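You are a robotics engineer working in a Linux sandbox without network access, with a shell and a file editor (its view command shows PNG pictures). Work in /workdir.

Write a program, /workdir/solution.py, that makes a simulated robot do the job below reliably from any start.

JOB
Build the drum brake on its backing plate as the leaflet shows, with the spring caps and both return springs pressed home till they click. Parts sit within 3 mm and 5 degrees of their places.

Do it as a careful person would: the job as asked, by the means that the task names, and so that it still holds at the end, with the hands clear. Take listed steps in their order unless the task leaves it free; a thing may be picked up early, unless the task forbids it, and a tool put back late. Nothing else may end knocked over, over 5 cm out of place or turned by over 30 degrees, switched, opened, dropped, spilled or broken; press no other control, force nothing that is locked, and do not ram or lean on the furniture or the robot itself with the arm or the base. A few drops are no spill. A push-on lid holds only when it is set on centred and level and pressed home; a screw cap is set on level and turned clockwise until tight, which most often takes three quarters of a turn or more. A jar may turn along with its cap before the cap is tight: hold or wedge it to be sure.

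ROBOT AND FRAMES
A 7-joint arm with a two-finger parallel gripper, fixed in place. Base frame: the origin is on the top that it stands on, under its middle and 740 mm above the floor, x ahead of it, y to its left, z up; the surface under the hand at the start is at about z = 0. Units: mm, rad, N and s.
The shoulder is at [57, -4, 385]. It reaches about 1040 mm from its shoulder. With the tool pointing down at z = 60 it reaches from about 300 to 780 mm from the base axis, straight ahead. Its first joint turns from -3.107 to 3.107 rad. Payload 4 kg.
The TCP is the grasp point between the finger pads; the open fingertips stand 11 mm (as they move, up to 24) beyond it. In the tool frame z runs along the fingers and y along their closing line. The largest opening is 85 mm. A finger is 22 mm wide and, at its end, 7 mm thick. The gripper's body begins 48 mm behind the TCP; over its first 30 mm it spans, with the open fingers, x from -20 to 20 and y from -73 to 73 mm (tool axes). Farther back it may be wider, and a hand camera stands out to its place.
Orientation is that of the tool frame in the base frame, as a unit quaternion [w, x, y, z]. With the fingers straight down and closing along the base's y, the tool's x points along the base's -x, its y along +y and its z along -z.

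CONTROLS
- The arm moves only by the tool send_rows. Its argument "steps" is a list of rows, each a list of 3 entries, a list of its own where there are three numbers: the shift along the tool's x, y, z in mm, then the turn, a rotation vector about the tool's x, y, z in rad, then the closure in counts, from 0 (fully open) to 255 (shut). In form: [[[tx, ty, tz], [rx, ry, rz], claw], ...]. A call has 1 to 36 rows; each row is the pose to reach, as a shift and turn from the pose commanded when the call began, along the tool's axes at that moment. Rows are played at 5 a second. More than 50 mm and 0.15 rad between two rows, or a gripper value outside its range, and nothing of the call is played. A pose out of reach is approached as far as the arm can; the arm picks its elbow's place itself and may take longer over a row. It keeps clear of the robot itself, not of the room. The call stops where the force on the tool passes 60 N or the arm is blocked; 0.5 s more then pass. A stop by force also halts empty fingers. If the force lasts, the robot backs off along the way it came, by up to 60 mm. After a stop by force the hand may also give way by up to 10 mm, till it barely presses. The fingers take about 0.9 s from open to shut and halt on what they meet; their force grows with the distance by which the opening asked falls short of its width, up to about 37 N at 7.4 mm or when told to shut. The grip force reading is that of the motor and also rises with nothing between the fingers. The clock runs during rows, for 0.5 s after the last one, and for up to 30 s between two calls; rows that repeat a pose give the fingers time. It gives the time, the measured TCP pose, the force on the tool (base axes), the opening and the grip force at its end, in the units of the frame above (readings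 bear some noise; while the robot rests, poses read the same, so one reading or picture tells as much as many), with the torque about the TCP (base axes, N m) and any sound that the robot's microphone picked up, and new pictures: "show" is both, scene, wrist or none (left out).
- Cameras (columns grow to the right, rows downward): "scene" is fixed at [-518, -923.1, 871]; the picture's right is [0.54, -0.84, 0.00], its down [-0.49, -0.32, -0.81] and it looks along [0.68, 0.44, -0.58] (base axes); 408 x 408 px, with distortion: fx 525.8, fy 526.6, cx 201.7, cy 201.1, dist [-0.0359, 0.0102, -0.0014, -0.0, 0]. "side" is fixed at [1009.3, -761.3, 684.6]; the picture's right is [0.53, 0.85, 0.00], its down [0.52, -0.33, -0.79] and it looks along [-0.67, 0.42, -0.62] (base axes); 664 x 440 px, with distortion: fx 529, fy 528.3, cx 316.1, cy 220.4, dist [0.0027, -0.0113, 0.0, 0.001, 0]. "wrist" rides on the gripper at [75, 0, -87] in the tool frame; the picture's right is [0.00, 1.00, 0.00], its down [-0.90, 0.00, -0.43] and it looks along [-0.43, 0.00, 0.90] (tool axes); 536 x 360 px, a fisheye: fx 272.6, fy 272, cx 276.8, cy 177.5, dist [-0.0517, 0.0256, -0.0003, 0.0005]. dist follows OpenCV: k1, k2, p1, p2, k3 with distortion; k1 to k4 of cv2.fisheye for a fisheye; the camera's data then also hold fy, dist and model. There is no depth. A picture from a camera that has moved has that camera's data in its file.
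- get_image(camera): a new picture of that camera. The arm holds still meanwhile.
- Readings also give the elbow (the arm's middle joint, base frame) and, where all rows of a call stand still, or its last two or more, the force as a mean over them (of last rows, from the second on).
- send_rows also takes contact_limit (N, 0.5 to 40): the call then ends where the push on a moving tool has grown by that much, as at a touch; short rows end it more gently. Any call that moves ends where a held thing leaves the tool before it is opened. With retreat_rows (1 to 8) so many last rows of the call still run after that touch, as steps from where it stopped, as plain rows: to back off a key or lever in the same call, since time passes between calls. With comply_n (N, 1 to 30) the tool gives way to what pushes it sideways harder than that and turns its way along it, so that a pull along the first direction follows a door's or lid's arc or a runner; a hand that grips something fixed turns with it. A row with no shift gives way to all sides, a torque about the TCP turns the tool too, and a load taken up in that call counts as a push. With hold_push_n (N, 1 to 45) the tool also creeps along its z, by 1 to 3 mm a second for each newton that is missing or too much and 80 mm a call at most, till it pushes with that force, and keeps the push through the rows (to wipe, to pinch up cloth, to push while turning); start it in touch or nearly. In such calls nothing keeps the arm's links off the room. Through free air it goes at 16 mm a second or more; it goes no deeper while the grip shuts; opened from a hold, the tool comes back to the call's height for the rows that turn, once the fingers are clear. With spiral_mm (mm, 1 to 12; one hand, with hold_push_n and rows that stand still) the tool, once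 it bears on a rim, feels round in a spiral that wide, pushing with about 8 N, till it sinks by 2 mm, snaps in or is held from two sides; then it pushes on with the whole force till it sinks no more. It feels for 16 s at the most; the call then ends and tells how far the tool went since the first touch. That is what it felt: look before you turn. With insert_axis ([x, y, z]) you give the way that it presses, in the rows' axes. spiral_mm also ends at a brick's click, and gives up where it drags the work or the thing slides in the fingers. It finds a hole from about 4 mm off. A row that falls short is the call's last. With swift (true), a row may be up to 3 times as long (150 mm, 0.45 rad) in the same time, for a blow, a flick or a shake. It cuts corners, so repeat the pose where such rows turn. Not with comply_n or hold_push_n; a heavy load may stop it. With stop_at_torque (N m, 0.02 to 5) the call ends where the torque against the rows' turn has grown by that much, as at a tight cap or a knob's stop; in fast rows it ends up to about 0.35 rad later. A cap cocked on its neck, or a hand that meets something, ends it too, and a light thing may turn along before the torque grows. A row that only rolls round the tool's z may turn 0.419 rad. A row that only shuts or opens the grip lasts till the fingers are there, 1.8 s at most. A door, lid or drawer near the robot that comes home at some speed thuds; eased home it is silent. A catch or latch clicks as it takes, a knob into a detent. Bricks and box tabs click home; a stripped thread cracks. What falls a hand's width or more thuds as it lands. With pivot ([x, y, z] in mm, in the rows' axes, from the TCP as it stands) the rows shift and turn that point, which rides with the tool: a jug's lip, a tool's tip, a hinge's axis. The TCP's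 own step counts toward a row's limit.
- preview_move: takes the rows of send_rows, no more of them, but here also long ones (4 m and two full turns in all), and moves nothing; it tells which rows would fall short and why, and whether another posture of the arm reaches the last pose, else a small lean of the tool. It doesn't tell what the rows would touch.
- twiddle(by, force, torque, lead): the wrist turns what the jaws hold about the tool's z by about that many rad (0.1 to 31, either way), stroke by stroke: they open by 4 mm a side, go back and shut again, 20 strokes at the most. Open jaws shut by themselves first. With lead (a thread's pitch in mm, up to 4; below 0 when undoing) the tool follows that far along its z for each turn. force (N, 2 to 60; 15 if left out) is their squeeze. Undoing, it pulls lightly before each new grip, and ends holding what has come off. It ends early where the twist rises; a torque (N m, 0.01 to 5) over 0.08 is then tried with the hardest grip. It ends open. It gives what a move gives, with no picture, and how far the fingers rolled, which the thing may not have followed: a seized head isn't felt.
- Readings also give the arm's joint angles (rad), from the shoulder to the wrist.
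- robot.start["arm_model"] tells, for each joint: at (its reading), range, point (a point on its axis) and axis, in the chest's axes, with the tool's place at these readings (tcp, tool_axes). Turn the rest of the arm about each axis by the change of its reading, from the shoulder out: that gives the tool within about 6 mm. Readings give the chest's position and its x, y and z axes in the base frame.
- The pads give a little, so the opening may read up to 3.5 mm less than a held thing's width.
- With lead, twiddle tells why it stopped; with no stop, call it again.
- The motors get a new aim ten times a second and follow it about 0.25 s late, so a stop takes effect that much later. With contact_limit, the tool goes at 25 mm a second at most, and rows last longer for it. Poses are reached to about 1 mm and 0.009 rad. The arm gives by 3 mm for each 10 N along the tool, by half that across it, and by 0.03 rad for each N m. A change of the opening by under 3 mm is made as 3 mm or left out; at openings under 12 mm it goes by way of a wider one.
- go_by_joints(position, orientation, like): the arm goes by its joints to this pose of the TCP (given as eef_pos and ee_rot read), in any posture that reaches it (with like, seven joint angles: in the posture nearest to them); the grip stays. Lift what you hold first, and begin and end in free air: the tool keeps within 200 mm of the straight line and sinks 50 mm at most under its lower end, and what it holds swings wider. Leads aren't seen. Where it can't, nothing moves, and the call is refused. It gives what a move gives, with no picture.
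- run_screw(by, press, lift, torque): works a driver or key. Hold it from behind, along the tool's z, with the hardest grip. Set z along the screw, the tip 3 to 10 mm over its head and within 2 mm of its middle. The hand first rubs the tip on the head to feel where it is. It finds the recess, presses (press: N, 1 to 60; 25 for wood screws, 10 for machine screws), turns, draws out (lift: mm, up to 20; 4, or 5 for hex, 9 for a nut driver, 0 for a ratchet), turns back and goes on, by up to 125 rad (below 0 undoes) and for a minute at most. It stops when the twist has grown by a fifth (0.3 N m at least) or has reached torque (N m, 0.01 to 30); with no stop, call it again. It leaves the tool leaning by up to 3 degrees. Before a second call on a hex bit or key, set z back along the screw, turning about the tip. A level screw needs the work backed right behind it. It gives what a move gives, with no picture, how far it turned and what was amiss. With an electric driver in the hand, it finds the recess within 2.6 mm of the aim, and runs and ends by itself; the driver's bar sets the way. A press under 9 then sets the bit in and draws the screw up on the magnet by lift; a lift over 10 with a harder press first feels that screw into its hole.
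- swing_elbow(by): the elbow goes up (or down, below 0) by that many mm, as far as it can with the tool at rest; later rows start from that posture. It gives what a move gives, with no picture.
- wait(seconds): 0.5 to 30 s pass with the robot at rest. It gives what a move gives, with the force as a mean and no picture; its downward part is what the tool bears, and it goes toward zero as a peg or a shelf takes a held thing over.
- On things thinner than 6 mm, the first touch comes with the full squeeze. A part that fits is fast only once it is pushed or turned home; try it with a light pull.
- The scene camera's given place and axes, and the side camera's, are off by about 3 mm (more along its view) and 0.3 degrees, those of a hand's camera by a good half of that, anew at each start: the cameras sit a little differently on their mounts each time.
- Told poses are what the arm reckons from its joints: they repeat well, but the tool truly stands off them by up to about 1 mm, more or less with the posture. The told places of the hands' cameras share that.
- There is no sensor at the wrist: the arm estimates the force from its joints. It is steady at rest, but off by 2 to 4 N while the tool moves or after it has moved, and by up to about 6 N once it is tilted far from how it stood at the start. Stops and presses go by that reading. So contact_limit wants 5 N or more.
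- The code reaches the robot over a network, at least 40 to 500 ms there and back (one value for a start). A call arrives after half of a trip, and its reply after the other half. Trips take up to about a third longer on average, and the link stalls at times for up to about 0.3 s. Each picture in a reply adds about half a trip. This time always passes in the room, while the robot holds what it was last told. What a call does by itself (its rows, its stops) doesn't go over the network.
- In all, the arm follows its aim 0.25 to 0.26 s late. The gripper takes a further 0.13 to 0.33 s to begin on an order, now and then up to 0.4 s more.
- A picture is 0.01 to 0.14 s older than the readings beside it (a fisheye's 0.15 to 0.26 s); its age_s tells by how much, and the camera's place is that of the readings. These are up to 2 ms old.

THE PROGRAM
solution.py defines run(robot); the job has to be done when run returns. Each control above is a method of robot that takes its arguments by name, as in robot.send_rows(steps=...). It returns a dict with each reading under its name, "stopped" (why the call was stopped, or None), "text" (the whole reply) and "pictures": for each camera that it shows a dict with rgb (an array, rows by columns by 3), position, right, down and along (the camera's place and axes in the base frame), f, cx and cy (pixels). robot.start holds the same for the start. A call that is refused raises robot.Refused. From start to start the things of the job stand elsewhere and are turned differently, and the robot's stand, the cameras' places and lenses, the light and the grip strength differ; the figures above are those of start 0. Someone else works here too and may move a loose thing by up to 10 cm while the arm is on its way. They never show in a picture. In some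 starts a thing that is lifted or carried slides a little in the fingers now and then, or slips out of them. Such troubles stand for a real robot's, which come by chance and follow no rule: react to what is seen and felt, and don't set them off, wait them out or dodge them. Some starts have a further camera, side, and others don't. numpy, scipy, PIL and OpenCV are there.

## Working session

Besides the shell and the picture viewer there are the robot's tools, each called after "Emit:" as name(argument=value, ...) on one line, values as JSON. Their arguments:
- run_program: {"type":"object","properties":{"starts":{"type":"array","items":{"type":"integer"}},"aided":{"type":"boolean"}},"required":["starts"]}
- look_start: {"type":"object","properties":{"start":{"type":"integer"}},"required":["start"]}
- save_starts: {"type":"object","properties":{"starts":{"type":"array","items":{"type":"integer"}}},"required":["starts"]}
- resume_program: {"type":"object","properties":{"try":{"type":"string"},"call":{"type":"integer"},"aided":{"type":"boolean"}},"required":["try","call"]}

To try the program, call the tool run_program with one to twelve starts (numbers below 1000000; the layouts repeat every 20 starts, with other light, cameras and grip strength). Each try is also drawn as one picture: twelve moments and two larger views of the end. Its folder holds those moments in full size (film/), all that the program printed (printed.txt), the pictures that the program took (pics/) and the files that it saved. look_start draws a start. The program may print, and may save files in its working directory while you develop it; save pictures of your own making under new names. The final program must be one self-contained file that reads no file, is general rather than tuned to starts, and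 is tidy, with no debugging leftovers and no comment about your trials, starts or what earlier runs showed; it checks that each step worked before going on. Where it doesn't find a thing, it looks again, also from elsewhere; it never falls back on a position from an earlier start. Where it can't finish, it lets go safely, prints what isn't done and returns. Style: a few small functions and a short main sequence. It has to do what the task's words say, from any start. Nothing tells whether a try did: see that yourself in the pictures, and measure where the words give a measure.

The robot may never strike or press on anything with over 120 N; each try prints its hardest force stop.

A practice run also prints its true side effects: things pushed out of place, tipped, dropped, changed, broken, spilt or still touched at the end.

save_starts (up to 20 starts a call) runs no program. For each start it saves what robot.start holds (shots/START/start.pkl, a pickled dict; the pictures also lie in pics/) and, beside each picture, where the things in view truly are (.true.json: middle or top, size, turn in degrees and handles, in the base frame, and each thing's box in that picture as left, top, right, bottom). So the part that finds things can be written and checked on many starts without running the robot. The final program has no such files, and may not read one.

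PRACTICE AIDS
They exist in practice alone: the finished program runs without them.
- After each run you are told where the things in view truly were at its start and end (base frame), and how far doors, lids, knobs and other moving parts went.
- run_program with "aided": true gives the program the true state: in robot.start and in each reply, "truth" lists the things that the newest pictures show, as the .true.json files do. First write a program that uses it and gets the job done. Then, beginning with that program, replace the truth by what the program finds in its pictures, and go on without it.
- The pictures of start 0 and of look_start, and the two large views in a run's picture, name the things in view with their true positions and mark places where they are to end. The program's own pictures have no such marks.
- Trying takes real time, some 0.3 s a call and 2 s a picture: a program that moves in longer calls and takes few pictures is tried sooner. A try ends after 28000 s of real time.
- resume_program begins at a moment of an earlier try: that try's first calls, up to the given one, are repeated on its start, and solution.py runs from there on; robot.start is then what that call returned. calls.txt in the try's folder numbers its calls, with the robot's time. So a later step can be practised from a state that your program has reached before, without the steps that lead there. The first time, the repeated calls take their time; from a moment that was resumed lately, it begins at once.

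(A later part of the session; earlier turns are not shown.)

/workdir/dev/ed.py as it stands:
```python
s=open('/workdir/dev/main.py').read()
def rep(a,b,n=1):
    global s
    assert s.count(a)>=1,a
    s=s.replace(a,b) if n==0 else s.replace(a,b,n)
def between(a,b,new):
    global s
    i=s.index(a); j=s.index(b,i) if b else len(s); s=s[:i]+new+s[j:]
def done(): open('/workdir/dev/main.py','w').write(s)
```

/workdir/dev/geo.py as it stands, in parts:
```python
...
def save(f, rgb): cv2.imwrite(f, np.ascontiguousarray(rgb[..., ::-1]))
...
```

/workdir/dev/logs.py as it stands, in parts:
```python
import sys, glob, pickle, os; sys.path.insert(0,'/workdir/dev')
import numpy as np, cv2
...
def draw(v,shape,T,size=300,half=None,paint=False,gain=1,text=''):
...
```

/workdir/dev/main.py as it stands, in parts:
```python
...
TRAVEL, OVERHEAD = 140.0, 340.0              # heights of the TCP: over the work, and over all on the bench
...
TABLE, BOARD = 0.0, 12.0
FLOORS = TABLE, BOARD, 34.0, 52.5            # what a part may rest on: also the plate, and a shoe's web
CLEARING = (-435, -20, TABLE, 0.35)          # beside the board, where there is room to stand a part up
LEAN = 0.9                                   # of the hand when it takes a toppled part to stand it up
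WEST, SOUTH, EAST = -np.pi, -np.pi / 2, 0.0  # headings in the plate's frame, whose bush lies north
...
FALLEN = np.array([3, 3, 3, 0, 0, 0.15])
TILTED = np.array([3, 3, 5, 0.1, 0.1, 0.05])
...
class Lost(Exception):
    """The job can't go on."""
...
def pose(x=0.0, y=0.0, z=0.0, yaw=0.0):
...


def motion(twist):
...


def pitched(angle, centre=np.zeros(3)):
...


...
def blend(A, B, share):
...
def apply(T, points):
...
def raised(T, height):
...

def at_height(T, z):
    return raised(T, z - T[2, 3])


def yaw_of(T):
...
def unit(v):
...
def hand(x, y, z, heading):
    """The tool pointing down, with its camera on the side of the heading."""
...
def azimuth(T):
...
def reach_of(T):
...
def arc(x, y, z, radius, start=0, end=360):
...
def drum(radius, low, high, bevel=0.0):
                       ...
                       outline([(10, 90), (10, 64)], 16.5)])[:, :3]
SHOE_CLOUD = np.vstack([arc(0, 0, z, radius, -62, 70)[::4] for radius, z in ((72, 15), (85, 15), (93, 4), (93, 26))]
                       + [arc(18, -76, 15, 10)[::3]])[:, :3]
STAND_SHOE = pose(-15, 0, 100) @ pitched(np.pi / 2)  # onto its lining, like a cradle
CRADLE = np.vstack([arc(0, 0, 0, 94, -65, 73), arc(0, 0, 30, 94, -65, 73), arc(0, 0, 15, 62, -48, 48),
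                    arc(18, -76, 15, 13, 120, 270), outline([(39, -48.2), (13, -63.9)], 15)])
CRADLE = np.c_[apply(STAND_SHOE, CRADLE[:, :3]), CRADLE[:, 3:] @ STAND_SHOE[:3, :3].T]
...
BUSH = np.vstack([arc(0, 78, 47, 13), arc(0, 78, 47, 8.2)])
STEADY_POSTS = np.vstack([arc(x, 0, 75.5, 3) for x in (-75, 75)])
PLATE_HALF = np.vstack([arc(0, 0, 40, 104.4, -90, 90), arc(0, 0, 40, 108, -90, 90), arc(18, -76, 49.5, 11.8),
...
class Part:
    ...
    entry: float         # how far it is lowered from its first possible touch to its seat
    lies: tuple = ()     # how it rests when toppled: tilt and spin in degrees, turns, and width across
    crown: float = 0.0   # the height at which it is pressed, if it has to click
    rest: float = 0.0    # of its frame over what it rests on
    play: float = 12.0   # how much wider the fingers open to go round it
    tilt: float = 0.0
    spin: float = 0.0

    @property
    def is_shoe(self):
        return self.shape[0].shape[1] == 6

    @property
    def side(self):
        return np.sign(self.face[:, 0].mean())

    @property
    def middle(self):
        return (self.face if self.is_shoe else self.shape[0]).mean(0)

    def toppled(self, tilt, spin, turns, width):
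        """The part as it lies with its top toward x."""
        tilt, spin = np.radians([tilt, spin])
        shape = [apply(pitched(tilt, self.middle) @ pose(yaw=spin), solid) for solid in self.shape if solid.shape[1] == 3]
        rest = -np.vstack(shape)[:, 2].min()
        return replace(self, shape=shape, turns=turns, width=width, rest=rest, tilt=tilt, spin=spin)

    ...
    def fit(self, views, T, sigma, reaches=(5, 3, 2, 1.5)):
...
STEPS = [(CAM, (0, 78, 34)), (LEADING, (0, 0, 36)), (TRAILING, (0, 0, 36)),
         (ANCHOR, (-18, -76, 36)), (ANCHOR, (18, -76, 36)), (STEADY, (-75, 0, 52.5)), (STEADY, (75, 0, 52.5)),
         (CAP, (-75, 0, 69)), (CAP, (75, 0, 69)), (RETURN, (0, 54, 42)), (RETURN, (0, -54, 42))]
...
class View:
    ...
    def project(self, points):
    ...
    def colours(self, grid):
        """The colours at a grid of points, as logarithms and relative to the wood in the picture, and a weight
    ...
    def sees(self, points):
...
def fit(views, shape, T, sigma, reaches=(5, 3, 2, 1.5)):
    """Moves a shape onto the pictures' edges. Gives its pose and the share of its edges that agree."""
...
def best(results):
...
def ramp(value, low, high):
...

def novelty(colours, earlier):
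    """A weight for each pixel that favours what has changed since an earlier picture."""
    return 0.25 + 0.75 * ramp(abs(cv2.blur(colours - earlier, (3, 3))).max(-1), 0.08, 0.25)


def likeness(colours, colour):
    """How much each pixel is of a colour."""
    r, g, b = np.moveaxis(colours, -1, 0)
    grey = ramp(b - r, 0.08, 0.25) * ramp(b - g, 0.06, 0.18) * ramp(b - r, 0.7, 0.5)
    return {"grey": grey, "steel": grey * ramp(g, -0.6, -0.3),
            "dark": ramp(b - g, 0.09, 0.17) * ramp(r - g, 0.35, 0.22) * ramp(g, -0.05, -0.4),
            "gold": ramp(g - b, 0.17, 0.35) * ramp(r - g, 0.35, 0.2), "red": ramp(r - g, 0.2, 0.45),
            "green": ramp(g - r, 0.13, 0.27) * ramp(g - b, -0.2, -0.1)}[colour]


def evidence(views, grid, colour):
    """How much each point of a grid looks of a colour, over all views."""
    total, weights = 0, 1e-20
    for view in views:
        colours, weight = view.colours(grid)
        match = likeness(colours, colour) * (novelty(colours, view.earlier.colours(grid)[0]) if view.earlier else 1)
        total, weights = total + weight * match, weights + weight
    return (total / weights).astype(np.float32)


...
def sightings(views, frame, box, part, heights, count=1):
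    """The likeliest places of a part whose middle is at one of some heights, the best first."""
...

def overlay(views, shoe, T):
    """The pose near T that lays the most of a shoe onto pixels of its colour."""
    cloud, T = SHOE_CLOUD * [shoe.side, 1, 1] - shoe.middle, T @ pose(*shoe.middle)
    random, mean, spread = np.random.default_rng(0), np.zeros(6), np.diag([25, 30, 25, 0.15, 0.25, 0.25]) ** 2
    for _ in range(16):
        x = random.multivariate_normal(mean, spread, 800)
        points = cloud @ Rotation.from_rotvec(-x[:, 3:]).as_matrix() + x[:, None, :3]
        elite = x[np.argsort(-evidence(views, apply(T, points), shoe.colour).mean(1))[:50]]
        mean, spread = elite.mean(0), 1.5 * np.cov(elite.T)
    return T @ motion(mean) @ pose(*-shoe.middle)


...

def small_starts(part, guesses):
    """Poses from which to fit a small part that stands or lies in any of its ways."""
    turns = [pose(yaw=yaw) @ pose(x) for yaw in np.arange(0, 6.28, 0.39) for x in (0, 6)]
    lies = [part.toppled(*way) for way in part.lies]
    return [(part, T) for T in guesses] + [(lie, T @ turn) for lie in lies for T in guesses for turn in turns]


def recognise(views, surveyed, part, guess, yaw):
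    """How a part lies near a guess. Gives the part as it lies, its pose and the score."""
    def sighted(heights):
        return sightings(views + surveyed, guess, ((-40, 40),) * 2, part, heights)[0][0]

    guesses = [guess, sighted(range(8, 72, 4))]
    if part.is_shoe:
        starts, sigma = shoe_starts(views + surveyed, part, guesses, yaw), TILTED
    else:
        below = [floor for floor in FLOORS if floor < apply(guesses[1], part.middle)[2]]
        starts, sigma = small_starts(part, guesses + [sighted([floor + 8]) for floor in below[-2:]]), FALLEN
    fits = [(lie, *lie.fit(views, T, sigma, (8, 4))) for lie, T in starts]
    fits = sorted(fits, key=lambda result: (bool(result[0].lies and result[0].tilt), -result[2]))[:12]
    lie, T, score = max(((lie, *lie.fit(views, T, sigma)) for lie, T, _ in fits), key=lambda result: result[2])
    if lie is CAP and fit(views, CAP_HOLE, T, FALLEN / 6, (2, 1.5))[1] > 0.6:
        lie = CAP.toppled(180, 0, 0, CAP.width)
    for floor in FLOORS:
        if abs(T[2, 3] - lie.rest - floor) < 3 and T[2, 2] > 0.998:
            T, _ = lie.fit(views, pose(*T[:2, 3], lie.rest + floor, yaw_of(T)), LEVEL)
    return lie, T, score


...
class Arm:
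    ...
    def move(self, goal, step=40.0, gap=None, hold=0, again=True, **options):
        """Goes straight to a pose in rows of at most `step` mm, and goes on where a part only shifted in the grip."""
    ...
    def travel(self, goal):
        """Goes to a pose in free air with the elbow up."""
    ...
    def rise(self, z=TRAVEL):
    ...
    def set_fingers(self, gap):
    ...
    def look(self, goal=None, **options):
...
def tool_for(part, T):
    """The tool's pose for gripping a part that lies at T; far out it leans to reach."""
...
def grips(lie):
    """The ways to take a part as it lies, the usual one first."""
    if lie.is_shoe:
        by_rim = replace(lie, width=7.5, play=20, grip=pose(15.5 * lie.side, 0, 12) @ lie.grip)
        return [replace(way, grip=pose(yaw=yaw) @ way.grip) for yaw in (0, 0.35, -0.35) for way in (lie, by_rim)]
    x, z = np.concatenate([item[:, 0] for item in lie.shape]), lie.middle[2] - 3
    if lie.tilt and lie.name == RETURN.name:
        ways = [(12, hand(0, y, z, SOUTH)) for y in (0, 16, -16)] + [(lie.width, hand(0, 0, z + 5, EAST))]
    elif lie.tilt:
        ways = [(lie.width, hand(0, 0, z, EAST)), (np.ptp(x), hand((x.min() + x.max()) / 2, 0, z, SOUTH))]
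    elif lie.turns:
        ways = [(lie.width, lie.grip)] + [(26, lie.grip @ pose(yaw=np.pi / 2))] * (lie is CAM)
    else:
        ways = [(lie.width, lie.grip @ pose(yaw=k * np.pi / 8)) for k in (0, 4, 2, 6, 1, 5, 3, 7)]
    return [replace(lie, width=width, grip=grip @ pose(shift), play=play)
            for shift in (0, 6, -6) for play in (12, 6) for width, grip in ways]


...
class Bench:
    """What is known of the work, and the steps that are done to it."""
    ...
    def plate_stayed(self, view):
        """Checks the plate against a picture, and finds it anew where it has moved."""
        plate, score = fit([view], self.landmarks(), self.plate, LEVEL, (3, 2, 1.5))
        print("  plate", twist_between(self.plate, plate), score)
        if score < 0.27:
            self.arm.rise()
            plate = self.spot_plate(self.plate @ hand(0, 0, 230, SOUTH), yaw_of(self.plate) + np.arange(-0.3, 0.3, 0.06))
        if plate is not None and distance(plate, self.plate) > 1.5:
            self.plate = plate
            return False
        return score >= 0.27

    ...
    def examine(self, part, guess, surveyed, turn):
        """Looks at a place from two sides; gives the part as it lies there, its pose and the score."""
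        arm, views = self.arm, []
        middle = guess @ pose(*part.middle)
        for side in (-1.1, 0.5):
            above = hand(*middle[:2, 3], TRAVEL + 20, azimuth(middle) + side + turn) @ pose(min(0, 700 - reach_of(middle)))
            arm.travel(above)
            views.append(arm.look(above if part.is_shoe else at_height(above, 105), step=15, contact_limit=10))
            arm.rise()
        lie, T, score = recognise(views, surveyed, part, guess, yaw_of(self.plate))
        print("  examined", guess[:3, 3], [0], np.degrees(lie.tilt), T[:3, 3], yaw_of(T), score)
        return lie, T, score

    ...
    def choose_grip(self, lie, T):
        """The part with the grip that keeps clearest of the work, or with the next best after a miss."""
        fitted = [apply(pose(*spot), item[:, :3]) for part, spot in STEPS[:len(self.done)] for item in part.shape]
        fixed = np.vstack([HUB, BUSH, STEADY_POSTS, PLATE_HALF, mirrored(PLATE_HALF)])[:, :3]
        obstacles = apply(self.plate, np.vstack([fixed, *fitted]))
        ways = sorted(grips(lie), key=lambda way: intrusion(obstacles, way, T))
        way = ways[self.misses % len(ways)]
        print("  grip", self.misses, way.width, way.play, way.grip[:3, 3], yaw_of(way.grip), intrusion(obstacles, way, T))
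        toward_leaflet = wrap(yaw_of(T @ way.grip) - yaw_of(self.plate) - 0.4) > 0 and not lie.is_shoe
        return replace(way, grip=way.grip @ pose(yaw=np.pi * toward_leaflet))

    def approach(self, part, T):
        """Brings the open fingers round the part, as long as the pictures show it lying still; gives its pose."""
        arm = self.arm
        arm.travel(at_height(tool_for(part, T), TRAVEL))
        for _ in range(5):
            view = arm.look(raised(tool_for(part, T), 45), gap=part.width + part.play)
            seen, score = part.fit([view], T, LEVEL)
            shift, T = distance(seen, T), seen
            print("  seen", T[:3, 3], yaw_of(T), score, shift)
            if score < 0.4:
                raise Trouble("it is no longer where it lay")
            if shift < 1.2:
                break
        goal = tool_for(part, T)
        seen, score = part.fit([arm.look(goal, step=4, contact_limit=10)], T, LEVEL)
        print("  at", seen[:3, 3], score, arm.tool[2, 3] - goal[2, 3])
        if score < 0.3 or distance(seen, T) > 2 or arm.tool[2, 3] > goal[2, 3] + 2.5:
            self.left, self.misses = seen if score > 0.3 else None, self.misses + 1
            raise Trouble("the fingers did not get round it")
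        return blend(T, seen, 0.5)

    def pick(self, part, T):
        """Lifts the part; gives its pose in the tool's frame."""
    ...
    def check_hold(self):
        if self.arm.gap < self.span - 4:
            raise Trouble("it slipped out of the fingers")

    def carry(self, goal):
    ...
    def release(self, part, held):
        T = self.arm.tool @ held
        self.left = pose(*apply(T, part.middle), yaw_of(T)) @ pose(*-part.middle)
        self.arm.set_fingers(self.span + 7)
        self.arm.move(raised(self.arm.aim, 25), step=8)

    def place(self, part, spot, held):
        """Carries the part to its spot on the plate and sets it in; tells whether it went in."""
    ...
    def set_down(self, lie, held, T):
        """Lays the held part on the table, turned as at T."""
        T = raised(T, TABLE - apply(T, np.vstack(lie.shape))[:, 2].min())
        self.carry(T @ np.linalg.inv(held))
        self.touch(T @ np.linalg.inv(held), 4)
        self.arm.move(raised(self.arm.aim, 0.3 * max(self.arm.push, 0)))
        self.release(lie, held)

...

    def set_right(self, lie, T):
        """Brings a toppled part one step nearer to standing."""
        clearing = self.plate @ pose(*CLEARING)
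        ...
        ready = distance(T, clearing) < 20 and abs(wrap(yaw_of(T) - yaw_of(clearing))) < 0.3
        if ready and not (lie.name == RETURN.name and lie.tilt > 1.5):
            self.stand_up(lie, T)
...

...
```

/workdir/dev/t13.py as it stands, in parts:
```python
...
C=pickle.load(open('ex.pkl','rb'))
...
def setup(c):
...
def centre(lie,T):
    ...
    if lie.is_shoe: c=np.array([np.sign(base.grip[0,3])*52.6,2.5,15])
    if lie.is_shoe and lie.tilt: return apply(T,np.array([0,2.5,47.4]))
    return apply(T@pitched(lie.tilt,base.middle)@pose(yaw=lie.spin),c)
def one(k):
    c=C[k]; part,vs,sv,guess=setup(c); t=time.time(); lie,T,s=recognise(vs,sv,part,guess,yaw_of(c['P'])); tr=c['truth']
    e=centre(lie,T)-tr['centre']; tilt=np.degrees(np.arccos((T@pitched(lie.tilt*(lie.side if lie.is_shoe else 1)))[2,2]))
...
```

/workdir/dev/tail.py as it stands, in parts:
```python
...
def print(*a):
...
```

```bash
cd /workdir/dev; cp main.py main_v4.py; cat > /tmp/e.py <<'EOF'
import sys; sys.path.insert(0,'/workdir/dev')
from ed import *
between('SHOE_CLOUD =','STAND_SHOE','')
between('def overlay(','def small_starts','''def overlay(views, colour, T):
    """The pose near T that lays the most of a shoe, standing on its lining, onto pixels of its colour."""
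    matches = [np.float32(match(view.light, view.earlier and view.earlier.light, colour)) for view in views]
    cloud, random = CRADLE[::5, :3] * [0.75, 1, 0.92], np.random.default_rng(0)
    mean, spread = np.zeros(6), np.diag([30, 30, 2, 0.1, 0.2, 0.3]) ** 2
    for _ in range(12):
        x = random.multivariate_normal(mean, spread, 600)
        points = apply(T, cloud @ Rotation.from_rotvec(-x[:, 3:]).as_matrix() + x[:, None, :3])
        seen = np.array([view.sees(points) for view in views])
        covered = [cv2.remap(layer, np.float32(view.project(points)), None, cv2.INTER_LINEAR)
                   for view, layer in zip(views, matches)]
        share = ((seen * covered).sum(0) / np.maximum(seen.sum(0), len(views) - 1)).mean(1)
        elite = x[np.argsort((x[:, 2] / 20) ** 2 - share)[:40]]
        mean, spread = elite.mean(0), 1.5 * np.cov(elite.T)
    return T @ motion(mean)


def shoe_starts(surveyed, shoe, guesses, yaw):
    """Poses from which to fit a shoe that lies flat, leans on the work or stands on its lining."""
    starts = [(shoe, T @ pitched(angle, shoe.middle)) for T in guesses for angle in (-0.24, -0.12, 0, 0.12, 0.24)]
    cradle = replace(shoe, shape=[CRADLE], width=3, play=20, tilt=np.pi / 2)
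    return starts + [(cradle, overlay(surveyed, shoe.colour, pose(*apply(guesses[0], shoe.middle)[:2], z, yaw)))
                     for z in (14, 40) if surveyed]


''')
rep('shoe_starts(views + surveyed, part','shoe_starts(surveyed, part')
between('def novelty(','def likeness','')
rep('''def evidence(views''','''def match(colours, earlier, colour):
    """The likeness to a colour, favouring what has changed since an earlier picture."""
    change = 1 if earlier is None else ramp(abs(cv2.blur(colours - earlier, (3, 3))).max(-1), 0.08, 0.25)
    return likeness(colours, colour) * (0.25 + 0.75 * change)


def evidence(views''')
rep('''        match = likeness(colours, colour) * (novelty(colours, view.earlier.colours(grid)[0]) if view.earlier else 1)
        total, weights = total + weight * match, weights + weight
''','''        total += weight * match(colours, view.earlier and view.earlier.colours(grid)[0], colour)
        weights += weight
''')
rep('''def at_height(''','''def backed(tool, way):
    """The tool drawn back upward, square to the closing line of its fingers."""
    return tool @ pose(*way * unit(tool[2, :3] * [1, 0, 1]))


def at_height(''')
rep('''    if lie.is_shoe:
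        by_rim''','''    if lie.is_shoe and lie.tilt:
        return [replace(lie, grip=hand(0, y, 22, SOUTH)) for y in (0, 25, -25)]
    if lie.is_shoe:
        by_rim''')
rep('''        arm.travel(at_height(tool_for(part, T), TRAVEL))
        for _ in range(5):
            view = arm.look(raised(tool_for(part, T), 45)''','''        above = backed(tool_for(part, T), 45)
        arm.travel(at_height(above, max(TRAVEL, above[2, 3] + 35)))
        for _ in range(5):
            view = arm.look(backed(tool_for(part, T), 45)''')
rep('self.arm.gap < self.span - 4','self.arm.gap < max(self.span - 4, self.span / 2)')
rep('self.arm.move(raised(self.arm.aim, 25), step=8)\n\n    def place','self.arm.move(backed(self.arm.aim, 25), step=8)\n\n    def place')
rep("T = raised(T, TABLE - apply(T, np.vstack(lie.shape))[:, 2].min())","T = raised(T, TABLE - apply(T, np.vstack(lie.shape)[:, :3])[:, 2].min())")
rep('''    def set_right(self''','''    def lay_flat(self, lie, T):
        """Takes a shoe that stands on its lining by its web, and eases it onto its back in the clearing."""
        held = self.pick(self.choose_grip(lie, T), T)
        self.carry(self.plate @ hand(*CLEARING[:3], SOUTH))
        self.set_down(lie, held, self.plate @ pose(*CLEARING) @ pose(45 * lie.side) @ pitched(-LEAN * lie.side))
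        self.left = self.plate @ pose(*CLEARING) @ pose(-45 * lie.side)

    def set_right(self''')
rep('''        if ready and not (lie.name''','''        if lie.is_shoe:
            self.lay_flat(lie, T)
        elif ready and not (lie.name''')
rep('''        self.arm.rise()
        views = []
        for x in (-320''','''        self.arm.rise(190)
        views = []
        for x in (-320''')
rep('''            above = hand(*middle[:2, 3], TRAVEL + 20, azimuth(middle) + side + turn) @ pose(min(0, 700 - reach_of(middle)))
''','''            above = hand(*middle[:2, 3], 175 if part.is_shoe else 160, azimuth(middle) + side + turn)
            above = above @ pose(min(0, 700 - reach_of(middle)))
''')
rep("STEADY_POSTS = np.vstack([arc(x, 0, 75.5, 3) for x in (-75, 75)])","STEADY_POSTS = np.vstack([arc(x, 0, z, 3) for x in (-75, 75) for z in (55, 65, 75.5)])")
done()
EOF
python /tmp/e.py; export OMP_NUM_THREADS=1 OPENBLAS_NUM_THREADS=1; cat logs.py | head -30; time python t13.py x 166 167 168 176 177 178 179 202 203 204 205
```

```text
import sys, glob, pickle, os; sys.path.insert(0,'/workdir/dev')
import numpy as np, cv2
import main as M
from main import *
import geo
np.set_printoptions(precision=2, suppress=True, linewidth=170)
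def tool_of(r):
    w,x,y,z=r['ee_rot']; T=pose(*r['eef_pos']); T[:3,:3]=Rotation.from_quat([x,y,z,w]).as_matrix(); return T
def load(d): return pickle.load(open(f'/workdir/runs/{d}/log.pkl','rb'))
def dirs(pat): return sorted((os.path.basename(d) for p in pat.split() for d in glob.glob('/workdir/runs/'+p) if os.path.exists(d+'/log.pkl')), key=lambda d:(d[:3],int(d.split('start')[1])))
def pic(r, cam='wrist'):
    p=dict(r['pictures'][cam]); p['rgb']=cv2.imdecode(np.frombuffer(p['rgb'],np.uint8),1); return p
def mount_of(L,F):
    i,cam=F[-1]['views'][0]; return twist_between(View(pic(L[i]['reply'])).told,cam)
def view(L,i,m=np.zeros(6)):
    r=L[i]['reply']; v=View(pic(r),m,tool_of(r),r['finger_gap']); v.index=i; return v
def draw(v,shape,T,size=300,half=None,paint=False,gain=1,text=''):
    pts=apply(T,v.contour(shape if isinstance(shape,list) else [shape],T)[:,:3]); u=v.project(pts); seen=v.sees(pts); u0=np.round((u.min(0)+u.max(0))/2)
    h=half or int(max((u.max(0)-u.min(0)).max()/2+12,30)); s=size/(2*h+1)
    src=np.clip(v.paint+110,0,255).astype(np.uint8)[...,None].repeat(3,2) if paint else np.clip(v.picture['rgb']*float(gain),0,255).astype(np.uint8)
    im=cv2.resize(cv2.getRectSubPix(src,(2*h+1,2*h+1),tuple(map(float,u0))),(size,size),interpolation=cv2.INTER_CUBIC)
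    for q,k in zip((u-u0+h+.5)*s-.5,seen):
        if k: cv2.circle(im,(int(q[0]*16),int(q[1]*16)),14,(255,0,255),-1,cv2.LINE_AA,4)
    cv2.putText(im,text,(2,12),0,.4,(255,255,0),1)
    return im
TN={"leading shoe": "leading brakeshoe", "trailing shoe": "trailing brakeshoe"}
def truth_pose(part,t):
    T=pose(*t['centre'][:2],t['foot_top_z'][0],np.radians(t['yaw']))
    return T @ pose(-np.sign(part.grip[0,3]) * 52.6, -2.5) if part.turns == 1 else T
PARTS={p.name:p for p,_ in STEPS}
166 017/57:54   leading shoe  true tilt  62 z  83 | tilt  60 err [ 0.2  5.8 -1.4] score 0.55 t 24 BAD
167 017/57:58   leading shoe  true tilt  62 z  83 | tilt  61 err [-0.1  7.8  0.8] score 0.58 t 27 BAD
168 017/57:62   leading shoe  true tilt  62 z  83 | tilt  60 err [-0.3  9.9  0.1] score 0.56 t 31 BAD
176 017/58:93   trailing shoe true tilt  90 z  60 | tilt  89 err [-1.5  0.1  2.5] score 0.74 t 23 
177 017/58:97   trailing shoe true tilt  90 z  60 | tilt  88 err [-1.7 -0.7  0.4] score 0.64 t 29 
178 017/58:101  trailing shoe true tilt  90 z  60 | tilt  91 err [-2.4  1.4  0.4] score 0.69 t 29 
179 017/58:111  trailing shoe true tilt  90 z  60 | tilt  88 err [-1.1 -1.  -0.1] score 0.71 t 24 
202 017/61:133  trailing shoe true tilt  76 z  84 | tilt  77 err [ 2.  -0.1  1.3] score 0.62 t 25 
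203 017/61:137  trailing shoe true tilt  76 z  84 | tilt  75 err [ 2.  -1.5  0.8] score 0.60 t 29 
204 017/61:141  trailing shoe true tilt  76 z  84 | tilt  77 err [-0.4 -0.9  2.7] score 0.56 t 25 
205 017/61:151  trailing shoe true tilt  76 z  84 | tilt  75 err [ 3.4 -0.9 -0.1] score 0.54 t 25 
8 of 11
real	2m45.859s
user	4m10.457s
sys	0m5.236s
```

```bash
cd /workdir/dev; export OMP_NUM_THREADS=1 OPENBLAS_NUM_THREADS=1; time python t13.py x 189 190 191 193 60 62 86 88 91 155 219
```

```text
189 017/59:195  anchor pin    true tilt  77 z  42 | tilt   0 err [-1.5  0.1  0.7] score 0.43 t 11 BAD
190 017/59:207  anchor pin    true tilt  77 z  42 | tilt   0 err [  4.4   1.2 -11. ] score 0.43 t 11 BAD
191 017/59:225  anchor pin    true tilt  77 z  42 | tilt  77 err [ 4.  -9.9 -3.4] score 0.51 t 14 BAD
193 017/59:243  anchor pin    true tilt  77 z  42 | tilt   0 err [-1.3 -2.2  1.9] score 0.39 t 11 BAD
 60 013/27:569  spring cap    true tilt 122 z  72 | tilt  90 err [-0.1  0.8 -3.2] score 0.67 t 6 BAD
 62 013/27:631  spring cap    true tilt  90 z  62 | tilt  90 err [-0.6 -0.8  0.5] score 0.66 t 7 
 86 014/29:156  steady spring true tilt  90 z  41 | tilt   0 err [ 4.4 -2.3  1. ] score 0.39 t 7 BAD
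 88 014/29:174  steady spring true tilt  90 z  41 | tilt   0 err [ 8.6 -5.3  5.2] score 0.40 t 7 BAD
 91 014/29:198  steady spring true tilt   0 z  61 | tilt  90 err [-0.9 -0.2 -1.5] score 0.65 t 5 BAD
155 014/33:387  spring cap    true tilt 180 z   5 | tilt   0 err [-0.5  0.1  4.6] score 0.72 t 5 BAD
219 017/63:252  steady spring true tilt   0 z   8 | tilt  90 err [-2.  -0.5 -1. ] score 0.79 t 4 BAD
1 of 11
real	0m48.959s
user	1m13.780s
sys	0m1.045s
```

```bash
cd /workdir/dev; export OMP_NUM_THREADS=1 OPENBLAS_NUM_THREADS=1; cat > t16.py <<'EOF'
from t13 import *
from PIL import Image
rows=[]
for k in map(int,sys.argv[1:]):
    c=C[k]; part,vs,sv,guess=setup(c); lie,T,s=recognise(vs,sv,part,guess,yaw_of(c['P'])); tr=c['truth']
    print(k,tr, guess[:3,3], apply(np.linalg.inv(c['P']),np.array(tr['centre'])))
    G=pose(*tr['centre'])
    rows.append(np.hstack([draw(v,[drum(1,0,1)],G,260,40,text=str(k)) for v in vs]+[draw(v,lie.shape,T,260,40,text='%.2f'%s) for v in vs]))
Image.fromarray(np.vstack(rows)).save('/workdir/pics/a0.png')
EOF
python t16.py 189 190 191 219
```

```text
189 {'name': 'anchor pin', 'centre': [374.0, -403.0, 42.0], 'size': [19.0, 19.0, 28.0], 'yaw': -106.0, 'tilt': 77, 'foot_top_z': [26.0, 58.0]} [ 372.26 -400.21   33.5 ] [  4. -58.  42.]
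190 {'name': 'anchor pin', 'centre': [374.0, -403.0, 42.0], 'size': [19.0, 19.0, 28.0], 'yaw': -106.0, 'tilt': 77, 'foot_top_z': [26.0, 58.0]} [ 372.26 -400.21   33.5 ] [  4. -58.  42.]
191 {'name': 'anchor pin', 'centre': [378.0, -403.0, 42.0], 'size': [19.0, 19.0, 28.0], 'yaw': -103.0, 'tilt': 77, 'foot_top_z': [26.0, 58.0]} [ 375.26 -400.22   33.5 ] [  8. -58.  42.]
219 {'name': 'steady spring', 'centre': [414.0, -116.0, 8.0], 'size': [15.0, 15.0, 16.0], 'yaw': 154.0, 'tilt': 0, 'foot_top_z': [0.0, 16.0]} [ 412.95 -115.54    2.71] [-436.  -19.    8.]
```

View /workdir/pics/a0.png

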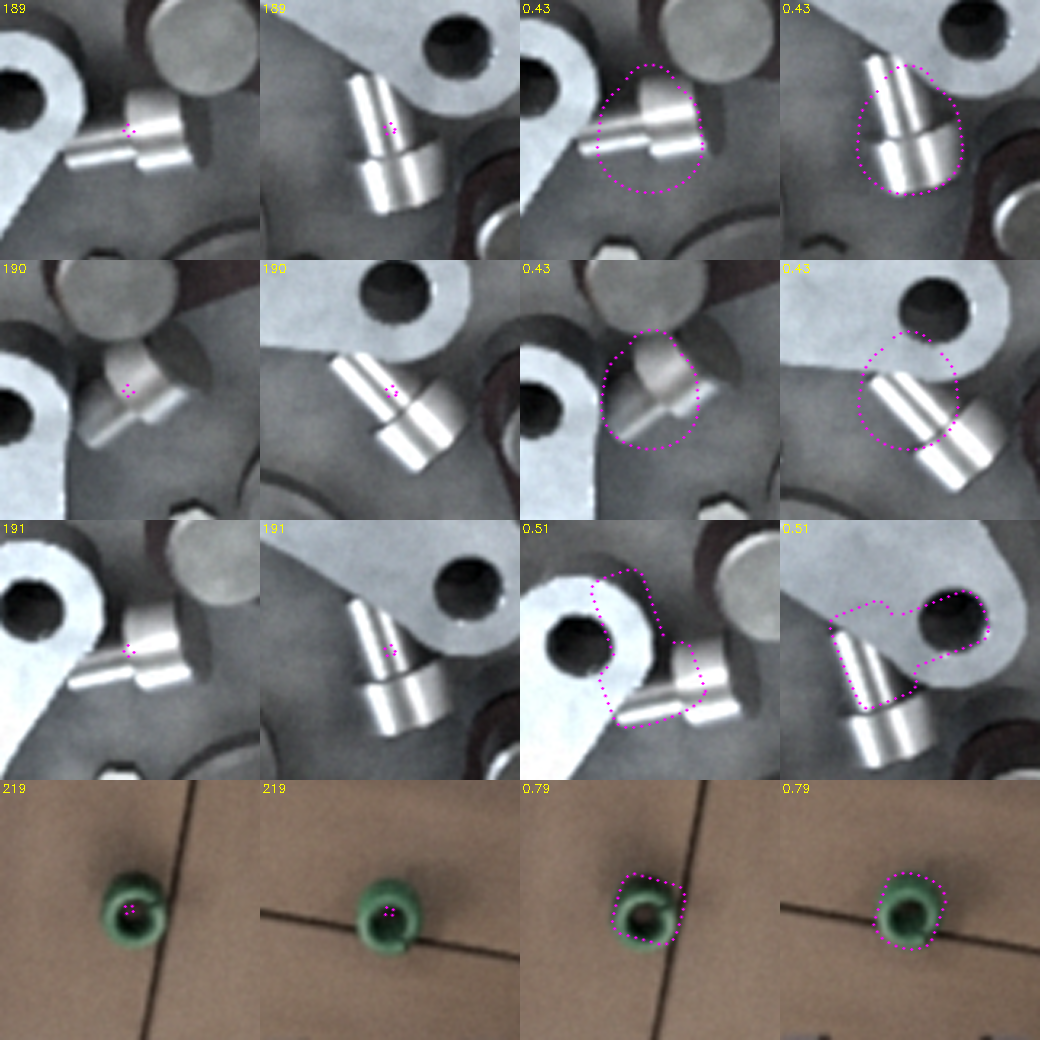

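```bash
cd /workdir/dev; export OMP_NUM_THREADS=1 OPENBLAS_NUM_THREADS=1; cat > t17.py <<'EOF'
from t13 import *
for k in map(int,sys.argv[1:]):
    c=C[k]; part,vs,sv,guess=setup(c); tr=c['truth']
    print(k,'true',tr['centre'],'guess',apply(guess,part.middle), [apply(sightings(vs+sv,guess,((-40,40),)*2,part,h)[0][0],part.middle) for h in (range(8,72,4),[20],[42],[60])])
    for lie in [part]+[part.toppled(*w) for w in part.lies]:
        R=[]
        for yaw in np.arange(0,6.28,.39):
            T=pose(yaw=yaw); T=pose(*(np.array(tr['centre'])-centre(lie,T)))@T
            R.append(lie.fit(vs,lie.fit(vs,T,FALLEN,(8,4))[0],FALLEN))
        T,s=best(R); print('   ',np.degrees(lie.tilt),round(s,2),centre(lie,T)-tr['centre'],apply(T,part.middle))
EOF
python t17.py 189 190 191 193 86 88 91 219 155
```

```text
189 true [374.0, -403.0, 42.0] guess [ 372.26 -400.21   56.  ] [array([ 372.76, -401.21,   56.  ]), array([ 369.76, -432.71,   20.  ]), array([ 402.76, -425.21,   42.  ]), array([ 372.76, -401.21,   60.  ])]
    0.0 0.42 [-1.71 -0.12  0.21] [ 372.29 -403.12   50.71]
    77.0 0.53 [0.11 0.08 0.3 ] [ 365.89 -401.87   44.21]
    180.0 0.39 [-1.76 -2.65 -2.64] [ 372.24 -405.65   30.86]
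190 true [374.0, -403.0, 42.0] guess [ 372.26 -400.21   56.  ] [array([ 371.26, -399.71,   56.  ]), array([ 353.26, -381.71,   20.  ]), array([ 377.26, -398.21,   42.  ]), array([ 371.26, -399.71,   60.  ])]
    0.0 0.4 [-0.82 -2.07  2.97] [ 373.18 -405.07   53.47]
    77.0 0.58 [ 0.27  0.63 -0.29] [ 366.15 -400.76   43.62]
    180.0 0.41 [ 3.22 -0.67  4.27] [ 377.22 -403.67   37.77]
191 true [378.0, -403.0, 42.0] guess [ 375.26 -400.22   56.  ] [array([ 377.26, -402.72,   56.  ]), array([ 408.76, -422.22,   20.  ]), array([ 380.26, -405.72,   42.  ]), array([ 377.26, -402.72,   60.  ])]
    0.0 0.38 [-1.54  0.36  2.39] [ 376.46 -402.64   52.89]
    77.0 0.56 [-0.02  0.    0.29] [ 369.73 -402.21   44.2 ]
    180.0 0.45 [ -2.04  -0.36 -12.33] [ 375.96 -403.36   21.17]
193 true [378.0, -403.0, 42.0] guess [ 378.26 -403.23   56.  ] [array([ 375.76, -398.23,   52.  ]), array([ 362.26, -443.23,   20.  ]), array([ 380.26, -402.73,   42.  ]), array([ 351.76, -420.73,   60.  ])]
    0.0 0.39 [-1.49 -2.66  1.89] [ 376.51 -405.66   52.39]
    77.0 0.5 [-0.1  -0.17  0.15] [ 369.63 -402.89   44.06]
    180.0 0.39 [ 1.43  0.67 -5.  ] [ 379.43 -402.33   28.5 ]
86 true [350.0, -277.0, 41.0] guess [ 354.81 -283.26   44.  ] [array([ 353.81, -282.76,   44.  ]), array([ 356.81, -270.76,   20.  ]), array([ 352.31, -279.76,   42.  ]), array([ 356.81, -290.26,   60.  ])]
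    0.0 0.29 [ 1.25 -1.41  2.86] [ 351.25 -278.41   43.86]
    90.0 0.31 [-0.42  0.75  1.28] [ 349.58 -276.25   42.28]
88 true [350.0, -277.0, 41.0] guess [ 354.81 -283.26   44.  ] [array([ 349.31, -278.26,   36.  ]), array([ 344.81, -272.26,   20.  ]), array([ 353.81, -281.26,   42.  ]), array([ 361.31, -290.26,   60.  ])]
    0.0 0.24 [-0.93  1.48 -2.4 ] [ 349.07 -275.52   38.6 ]
    90.0 0.38 [ 0.19  2.6  -4.71] [ 350.19 -274.4    36.29]
91 true [295.0, -346.0, 61.0] guess [ 284.35 -319.35    8.  ] [array([ 295.35, -345.85,   60.  ]), array([ 289.35, -326.35,   20.  ]), array([ 293.85, -341.35,   42.  ]), array([ 295.35, -345.85,   60.  ])]
    0.0 0.67 [-0.26 -0.17  0.06] [ 294.74 -346.17   61.06]
    90.0 0.61 [ 0.28 -0.06  0.61] [ 295.28 -346.06   61.61]
219 true [414.0, -116.0, 8.0] guess [ 412.95 -115.54   10.71] [array([ 412.45, -115.04,    8.  ]), array([ 415.45, -116.54,   20.  ]), array([ 425.95, -113.54,   42.  ]), array([ 433.45, -112.04,   60.  ])]
    0.0 0.8 [-1.15 -0.18  0.54] [ 412.85 -116.18    8.54]
    90.0 0.86 [-2.59 -0.22 -2.65] [ 411.41 -116.22    5.35]
155 true [419.0, -114.0, 5.0] guess [ 419.59 -112.66    8.  ] [array([ 419.09, -113.66,    8.  ]), array([ 422.09, -112.16,   20.  ]), array([ 428.09, -103.16,   42.  ]), array([ 425.09, -134.66,   60.  ])]
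    0.0 0.79 [-0.33  0.26  5.48] [ 418.67 -113.74   10.48]
    90.0 0.63 [-2.64 -0.6  -0.89] [ 416.36 -114.6     4.11]
```

```bash
cd /workdir/dev; cat > /tmp/e.py <<'EOF'
import sys; sys.path.insert(0,'/workdir/dev')
from ed import *
between('def small_starts','    fits = [(lie, *lie.fit','''def small_starts(part, guesses):
    """Poses from which to fit a small part that stands or lies in any of its ways, also on the floor under a guess."""
    turns = [pose(yaw=yaw) @ pose(x) for yaw in np.arange(0, 6.28, 0.39) for x in (0, 6)]
    starts = []
    for lie in [part] + [part.toppled(*way) for way in part.lies]:
        for T in guesses:
            floor = max(floor for floor in FLOORS if floor < max(apply(T, part.middle)[2] - 4, 1))
            heights = {T[2, 3], floor + lie.rest if abs(floor + lie.rest - T[2, 3]) > 4 else T[2, 3]}
            starts += [(lie, at_height(T, z) @ turn) for z in heights for turn in turns[:None if lie.tilt else 1]]
    return starts


def recognise(views, surveyed, part, guess, yaw):
    """How a part lies near a guess. Gives the part as it lies, its pose and the score."""
    guesses = [guess, sightings(views + surveyed, guess, ((-40, 40),) * 2, part, range(8, 72, 4))[0][0]]
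    starts = shoe_starts(surveyed, part, guesses, yaw) if part.is_shoe else small_starts(part, guesses)
    sigma = TILTED if part.is_shoe else FALLEN
''')
done()
EOF
python /tmp/e.py; export OMP_NUM_THREADS=1 OPENBLAS_NUM_THREADS=1; time python t13.py 'pin|steady|cam|cap'
```

```text
 52 013/27:289  anchor pin    true tilt  77 z   8 | tilt   0 err [ -6.    2.9 -15.6] score 0.55 t 11 BAD
 60 013/27:569  spring cap    true tilt 122 z  72 | tilt  90 err [-0.1  0.8 -3.2] score 0.67 t 7 BAD
 86 014/29:156  steady spring true tilt  90 z  41 | tilt  90 err [ 8.5 -7.9  4.6] score 0.34 t 4 BAD
 88 014/29:174  steady spring true tilt  90 z  41 | tilt  90 err [  9.1 -10.2   7.4] score 0.38 t 5 BAD
 91 014/29:198  steady spring true tilt   0 z  61 | tilt  90 err [-0.9 -0.2 -1.5] score 0.65 t 3 BAD
155 014/33:387  spring cap    true tilt 180 z   5 | tilt   0 err [-0.5  0.1  4.6] score 0.72 t 4 BAD
189 017/59:195  anchor pin    true tilt  77 z  42 | tilt  77 err [0.2 0.4 0.3] score 0.49 t 23 
193 017/59:243  anchor pin    true tilt  77 z  42 | tilt  77 err [-0.1 -0.2  0.3] score 0.50 t 14 
219 017/63:252  steady spring true tilt   0 z   8 | tilt  90 err [-2.  -0.5 -1. ] score 0.86 t 3 BAD
89 of 96
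real	7m33.483s
user	10m34.180s
sys	0m2.924s
```

```bash
cd /workdir/dev; cat > /tmp/e.py <<'EOF'
import sys; sys.path.insert(0,'/workdir/dev')
from ed import *
rep('''    def toppled(self''','''    @property
    def points(self):
        return np.vstack([item[:, :3] for item in self.shape])

    def bottom(self, T):
        return apply(T, self.points)[:, 2].min()

    def toppled(self''')
rep('''    lie, T, score = max(((lie, *lie.fit(views, T, sigma)) for lie, T, _ in fits), key=lambda result: result[2])
''','''    fits = [(lie, *lie.fit(views, T, sigma)) for lie, T, _ in fits]
    lie, T, score = max(fits, key=lambda result: result[2] + 0.05 * min(result[0].bottom(result[1]) - TABLE, 0))
''')
rep("TABLE - apply(T, np.vstack(lie.shape)[:, :3])[:, 2].min())","TABLE - lie.bottom(T))")
rep("np.concatenate([item[:, 0] for item in lie.shape])","lie.points[:, 0]")
rep("[apply(pose(*spot), item[:, :3]) for part, spot in STEPS[:len(self.done)] for item in part.shape]","[part.points + spot for part, spot in STEPS[:len(self.done)]]")
done()
EOF
python /tmp/e.py; export OMP_NUM_THREADS=1 OPENBLAS_NUM_THREADS=1; time python t13.py x 52 219; python t17.py 52; cat > x3.py <<'EOF'

_carry, _install = Bench.carry, Bench.install
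def install(self, part, spot):
    self.rng = np.random.default_rng(int(self.arm.robot.start['pictures']['wrist']['rgb'].mean() * 1e4) + len(self.done))
    self.part = part; self.to_drop = part.is_shoe
    if len(self.done) > 2: raise Lost('enough')
    _install(self, part, spot)
def carry(self, goal):
    if self.to_drop:
        self.to_drop = False; arm, rng = self.arm, self.rng
        share = rng.uniform(0.55, 0.9); a = rng.uniform(0, 6.28); tilt = 0.05
        level = blend(arm.aim, at_height(goal, TRAVEL), share)
        arm.move(level @ motion([0, 0, 0, tilt * np.cos(a), tilt * np.sin(a), 0]))
        arm.set_fingers(self.span + 14); arm.move(level, gap=0, hold=4)
        print('DROP', self.part.name, share)
        self.check_hold()
    _carry(self, goal)
Bench.install, Bench.carry = install, carry
EOF
grep -h DROP ../runs/017*start57/out.txt ../runs/017*start58/out.txt ../runs/017*start61/out.txt; ls ../runs | tail -3
```

```text
 52 013/27:289  anchor pin    true tilt  77 z   8 | tilt  77 err [-1.1 -0.3  0.3] score 0.54 t 9 
219 017/63:252  steady spring true tilt   0 z   8 | tilt  90 err [-2.  -0.5 -1. ] score 0.86 t 4 BAD
1 of 2
52 true [-72.0, -368.0, 8.0] guess [ -74.13 -367.69    8.  ] [array([ -69.13, -368.69,   16.  ]), array([ -69.13, -370.19,   20.  ]), array([ -67.63, -382.19,   42.  ]), array([ -69.13, -388.19,   60.  ])]
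    0.0 0.49 [ 2.05  3.94 -4.79] [ -69.95 -364.06   11.71]
    77.0 0.55 [-0.62 -0.12 -0.98] [ -65.23 -364.38    8.94]
    180.0 0.35 [-0.39 -2.19  4.05] [ -72.39 -370.19    3.55]
[44] DROP leading shoe 0.915
[44] DROP leading shoe 0.613
[83] DROP trailing shoe 0.663
[24] DROP brake cam 0.711
[123] DROP trailing shoe 0.958
017_start62
017_start63
017_start64
real	0m12.423s
user	0m10.909s
sys	0m0.799s
```

```bash
cd /workdir; sed "s/^    _install(self, part, spot)/    if len(self.done) > 2: raise Lost('enough')\n    _install(self, part, spot)/" dev/x2.py > dev/x4.py; cat dev/main.py dev/tail.py dev/x4.py > solution.py; python -c "import solution"
```

```text
(no output)
```

Emit:
run_program(starts=[57,58,61], aided=true)

```text
start 57: the program ran to its end; ended at 491 s after 155 calls; force stops 0; side effects: none; picture: runs/018_start57/film.png
truly, at the start (base frame, mm): brake cam middle [675.0, -260.0, 30.0], turned 0.0 degrees; leading brakeshoe middle [179.0, -352.0, 27.0], turned 0.0 degrees; anchor pin middle [650.0, -320.0, 26.0], turned 0.0 degrees; steady spring middle [90.0, -260.0, 20.0], turned 0.0 degrees; trailing brakeshoe middle [561.0, -352.0, 27.0], turned 0.0 degrees; anchor pin middle [702.0, -320.0, 26.0], turned 0.0 degrees; steady spring middle [38.0, -260.0, 20.0], turned 0.0 degrees; spring cap middle [90.0, -317.0, 17.0], turned 0.0 degrees; return spring middle [65.0, -422.0, 25.0], turned 90.0 degrees; spring cap middle [38.0, -317.0, 17.0], turned 0.0 degrees; return spring middle [675.0, -422.0, 25.0], turned 90.0 degrees; brake leaflet middle [461.0, -52.0, 133.0], turned -12.0 degrees
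truly, at the end (base frame, mm): brake cam middle [370.0, -267.0, 53.0], turned 1.0 degrees; leading brakeshoe middle [317.0, -342.0, 51.0], turned 0.0 degrees; anchor pin middle [650.0, -320.0, 26.0], turned 0.0 degrees; steady spring middle [90.0, -260.0, 20.0], turned 0.0 degrees; trailing brakeshoe middle [423.0, -343.0, 51.0], turned 0.0 degrees; anchor pin middle [702.0, -320.0, 26.0], turned 0.0 degrees; steady spring middle [38.0, -260.0, 20.0], turned 0.0 degrees; spring cap middle [90.0, -317.0, 17.0], turned 0.0 degrees; return spring middle [65.0, -422.0, 25.0], turned 90.0 degrees; spring cap middle [38.0, -317.0, 17.0], turned 0.0 degrees; return spring middle [675.0, -422.0, 25.0], turned 90.0 degrees; backing plate middle [370.0, -345.0, 47.0], turned 0.0 degrees; brake board middle [370.0, -355.0, 12.0], turned 0.0 degrees; brake leaflet middle [461.0, -52.0, 133.0], turned -12.0 degrees

start 58: the program ran to its end; ended at 414 s after 113 calls; force stops 0; side effects: none; picture: runs/018_start58/film.png
truly, at the start (base frame, mm): brake cam middle [310.0, 625.0, 30.0], turned 90.0 degrees; leading brakeshoe middle [402.0, 129.0, 27.0], turned 90.0 degrees; anchor pin middle [370.0, 600.0, 26.0], turned 90.0 degrees; steady spring middle [310.0, 40.0, 20.0], turned 90.0 degrees; trailing brakeshoe middle [403.0, 511.0, 27.0], turned 90.0 degrees; anchor pin middle [370.0, 652.0, 26.0], turned 90.0 degrees; steady spring middle [310.0, -12.0, 20.0], turned 90.0 degrees; spring cap middle [367.0, 40.0, 17.0], turned 90.0 degrees; return spring middle [472.0, 15.0, 25.0], turned 180.0 degrees; spring cap middle [367.0, -12.0, 17.0], turned 90.0 degrees; return spring middle [472.0, 625.0, 25.0], turned 180.0 degrees; brake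 leaflet middle [112.0, 381.0, 133.0], turned 92.0 degrees; backing plate middle [395.0, 320.0, 47.0], turned 90.0 degrees; brake board middle [405.0, 320.0, 12.0], turned 90.0 degrees; blue shorts middle [205.0, 824.0, 33.0], its own corners (two of the hem, then the upper outer ends) [[213.0, 877.0, 1.0], [96.0, 871.0, 1.0], [82.0, 763.0, 3.0], [231.0, 736.0, 3.0]], the middle of its top edge [127.0, 808.0, 1.0], 18% lying open
truly, at the end (base frame, mm): brake cam middle [317.0, 320.0, 53.0], turned 90.0 degrees; leading brakeshoe middle [393.0, 267.0, 51.0], turned 90.0 degrees; anchor pin middle [370.0, 600.0, 26.0], turned 90.0 degrees; steady spring middle [310.0, 40.0, 20.0], turned 90.0 degrees; trailing brakeshoe middle [393.0, 373.0, 51.0], turned 90.0 degrees; anchor pin middle [370.0, 652.0, 26.0], turned 90.0 degrees; steady spring middle [310.0, -12.0, 20.0], turned 90.0 degrees; spring cap middle [367.0, 40.0, 17.0], turned 90.0 degrees; return spring middle [472.0, 15.0, 25.0], turned 180.0 degrees; spring cap middle [367.0, -12.0, 17.0], turned 90.0 degrees; return spring middle [472.0, 625.0, 25.0], turned 180.0 degrees; backing plate middle [395.0, 320.0, 47.0], turned 90.0 degrees; brake board middle [405.0, 320.0, 12.0], turned 90.0 degrees; brake leaflet middle [112.0, 381.0, 133.0], turned 92.0 degrees

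start 61: the program ran to its end; ended at 562 s after 176 calls; force stops 0; side effects: none; picture: runs/018_start61/film.png
truly, at the start (base frame, mm): brake cam middle [310.0, 625.0, 30.0], turned 90.0 degrees; leading brakeshoe middle [402.0, 130.0, 27.0], turned 90.0 degrees; anchor pin middle [370.0, 600.0, 26.0], turned 90.0 degrees; steady spring middle [310.0, 40.0, 20.0], turned 90.0 degrees; trailing brakeshoe middle [402.0, 511.0, 27.0], turned 90.0 degrees; anchor pin middle [370.0, 652.0, 26.0], turned 90.0 degrees; steady spring middle [310.0, -12.0, 20.0], turned 90.0 degrees; spring cap middle [367.0, 40.0, 17.0], turned 90.0 degrees; return spring middle [472.0, 15.0, 25.0], turned 180.0 degrees; spring cap middle [367.0, -12.0, 17.0], turned 90.0 degrees; return spring middle [472.0, 625.0, 25.0], turned 180.0 degrees; backing plate middle [395.0, 320.0, 47.0], turned 90.0 degrees; brake board middle [405.0, 320.0, 12.0], turned 90.0 degrees; brake leaflet middle [136.0, 371.0, 133.0], turned 91.0 degrees
truly, at the end (base frame, mm): brake cam middle [317.0, 320.0, 53.0], turned -89.0 degrees; leading brakeshoe middle [392.0, 268.0, 51.0], turned 90.0 degrees; anchor pin middle [370.0, 600.0, 26.0], turned 90.0 degrees; steady spring middle [310.0, 40.0, 20.0], turned 90.0 degrees; trailing brakeshoe middle [393.0, 373.0, 51.0], turned 90.0 degrees; anchor pin middle [370.0, 652.0, 26.0], turned 90.0 degrees; steady spring middle [310.0, -12.0, 20.0], turned 90.0 degrees; spring cap middle [367.0, 40.0, 17.0], turned 90.0 degrees; return spring middle [472.0, 15.0, 25.0], turned 180.0 degrees; spring cap middle [367.0, -12.0, 17.0], turned 90.0 degrees; return spring middle [472.0, 625.0, 25.0], turned 180.0 degrees; backing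 plate middle [395.0, 320.0, 47.0], turned 90.0 degrees; brake board middle [405.0, 320.0, 12.0], turned 90.0 degrees; brake leaflet middle [136.0, 371.0, 133.0], turned 91.0 degrees
```

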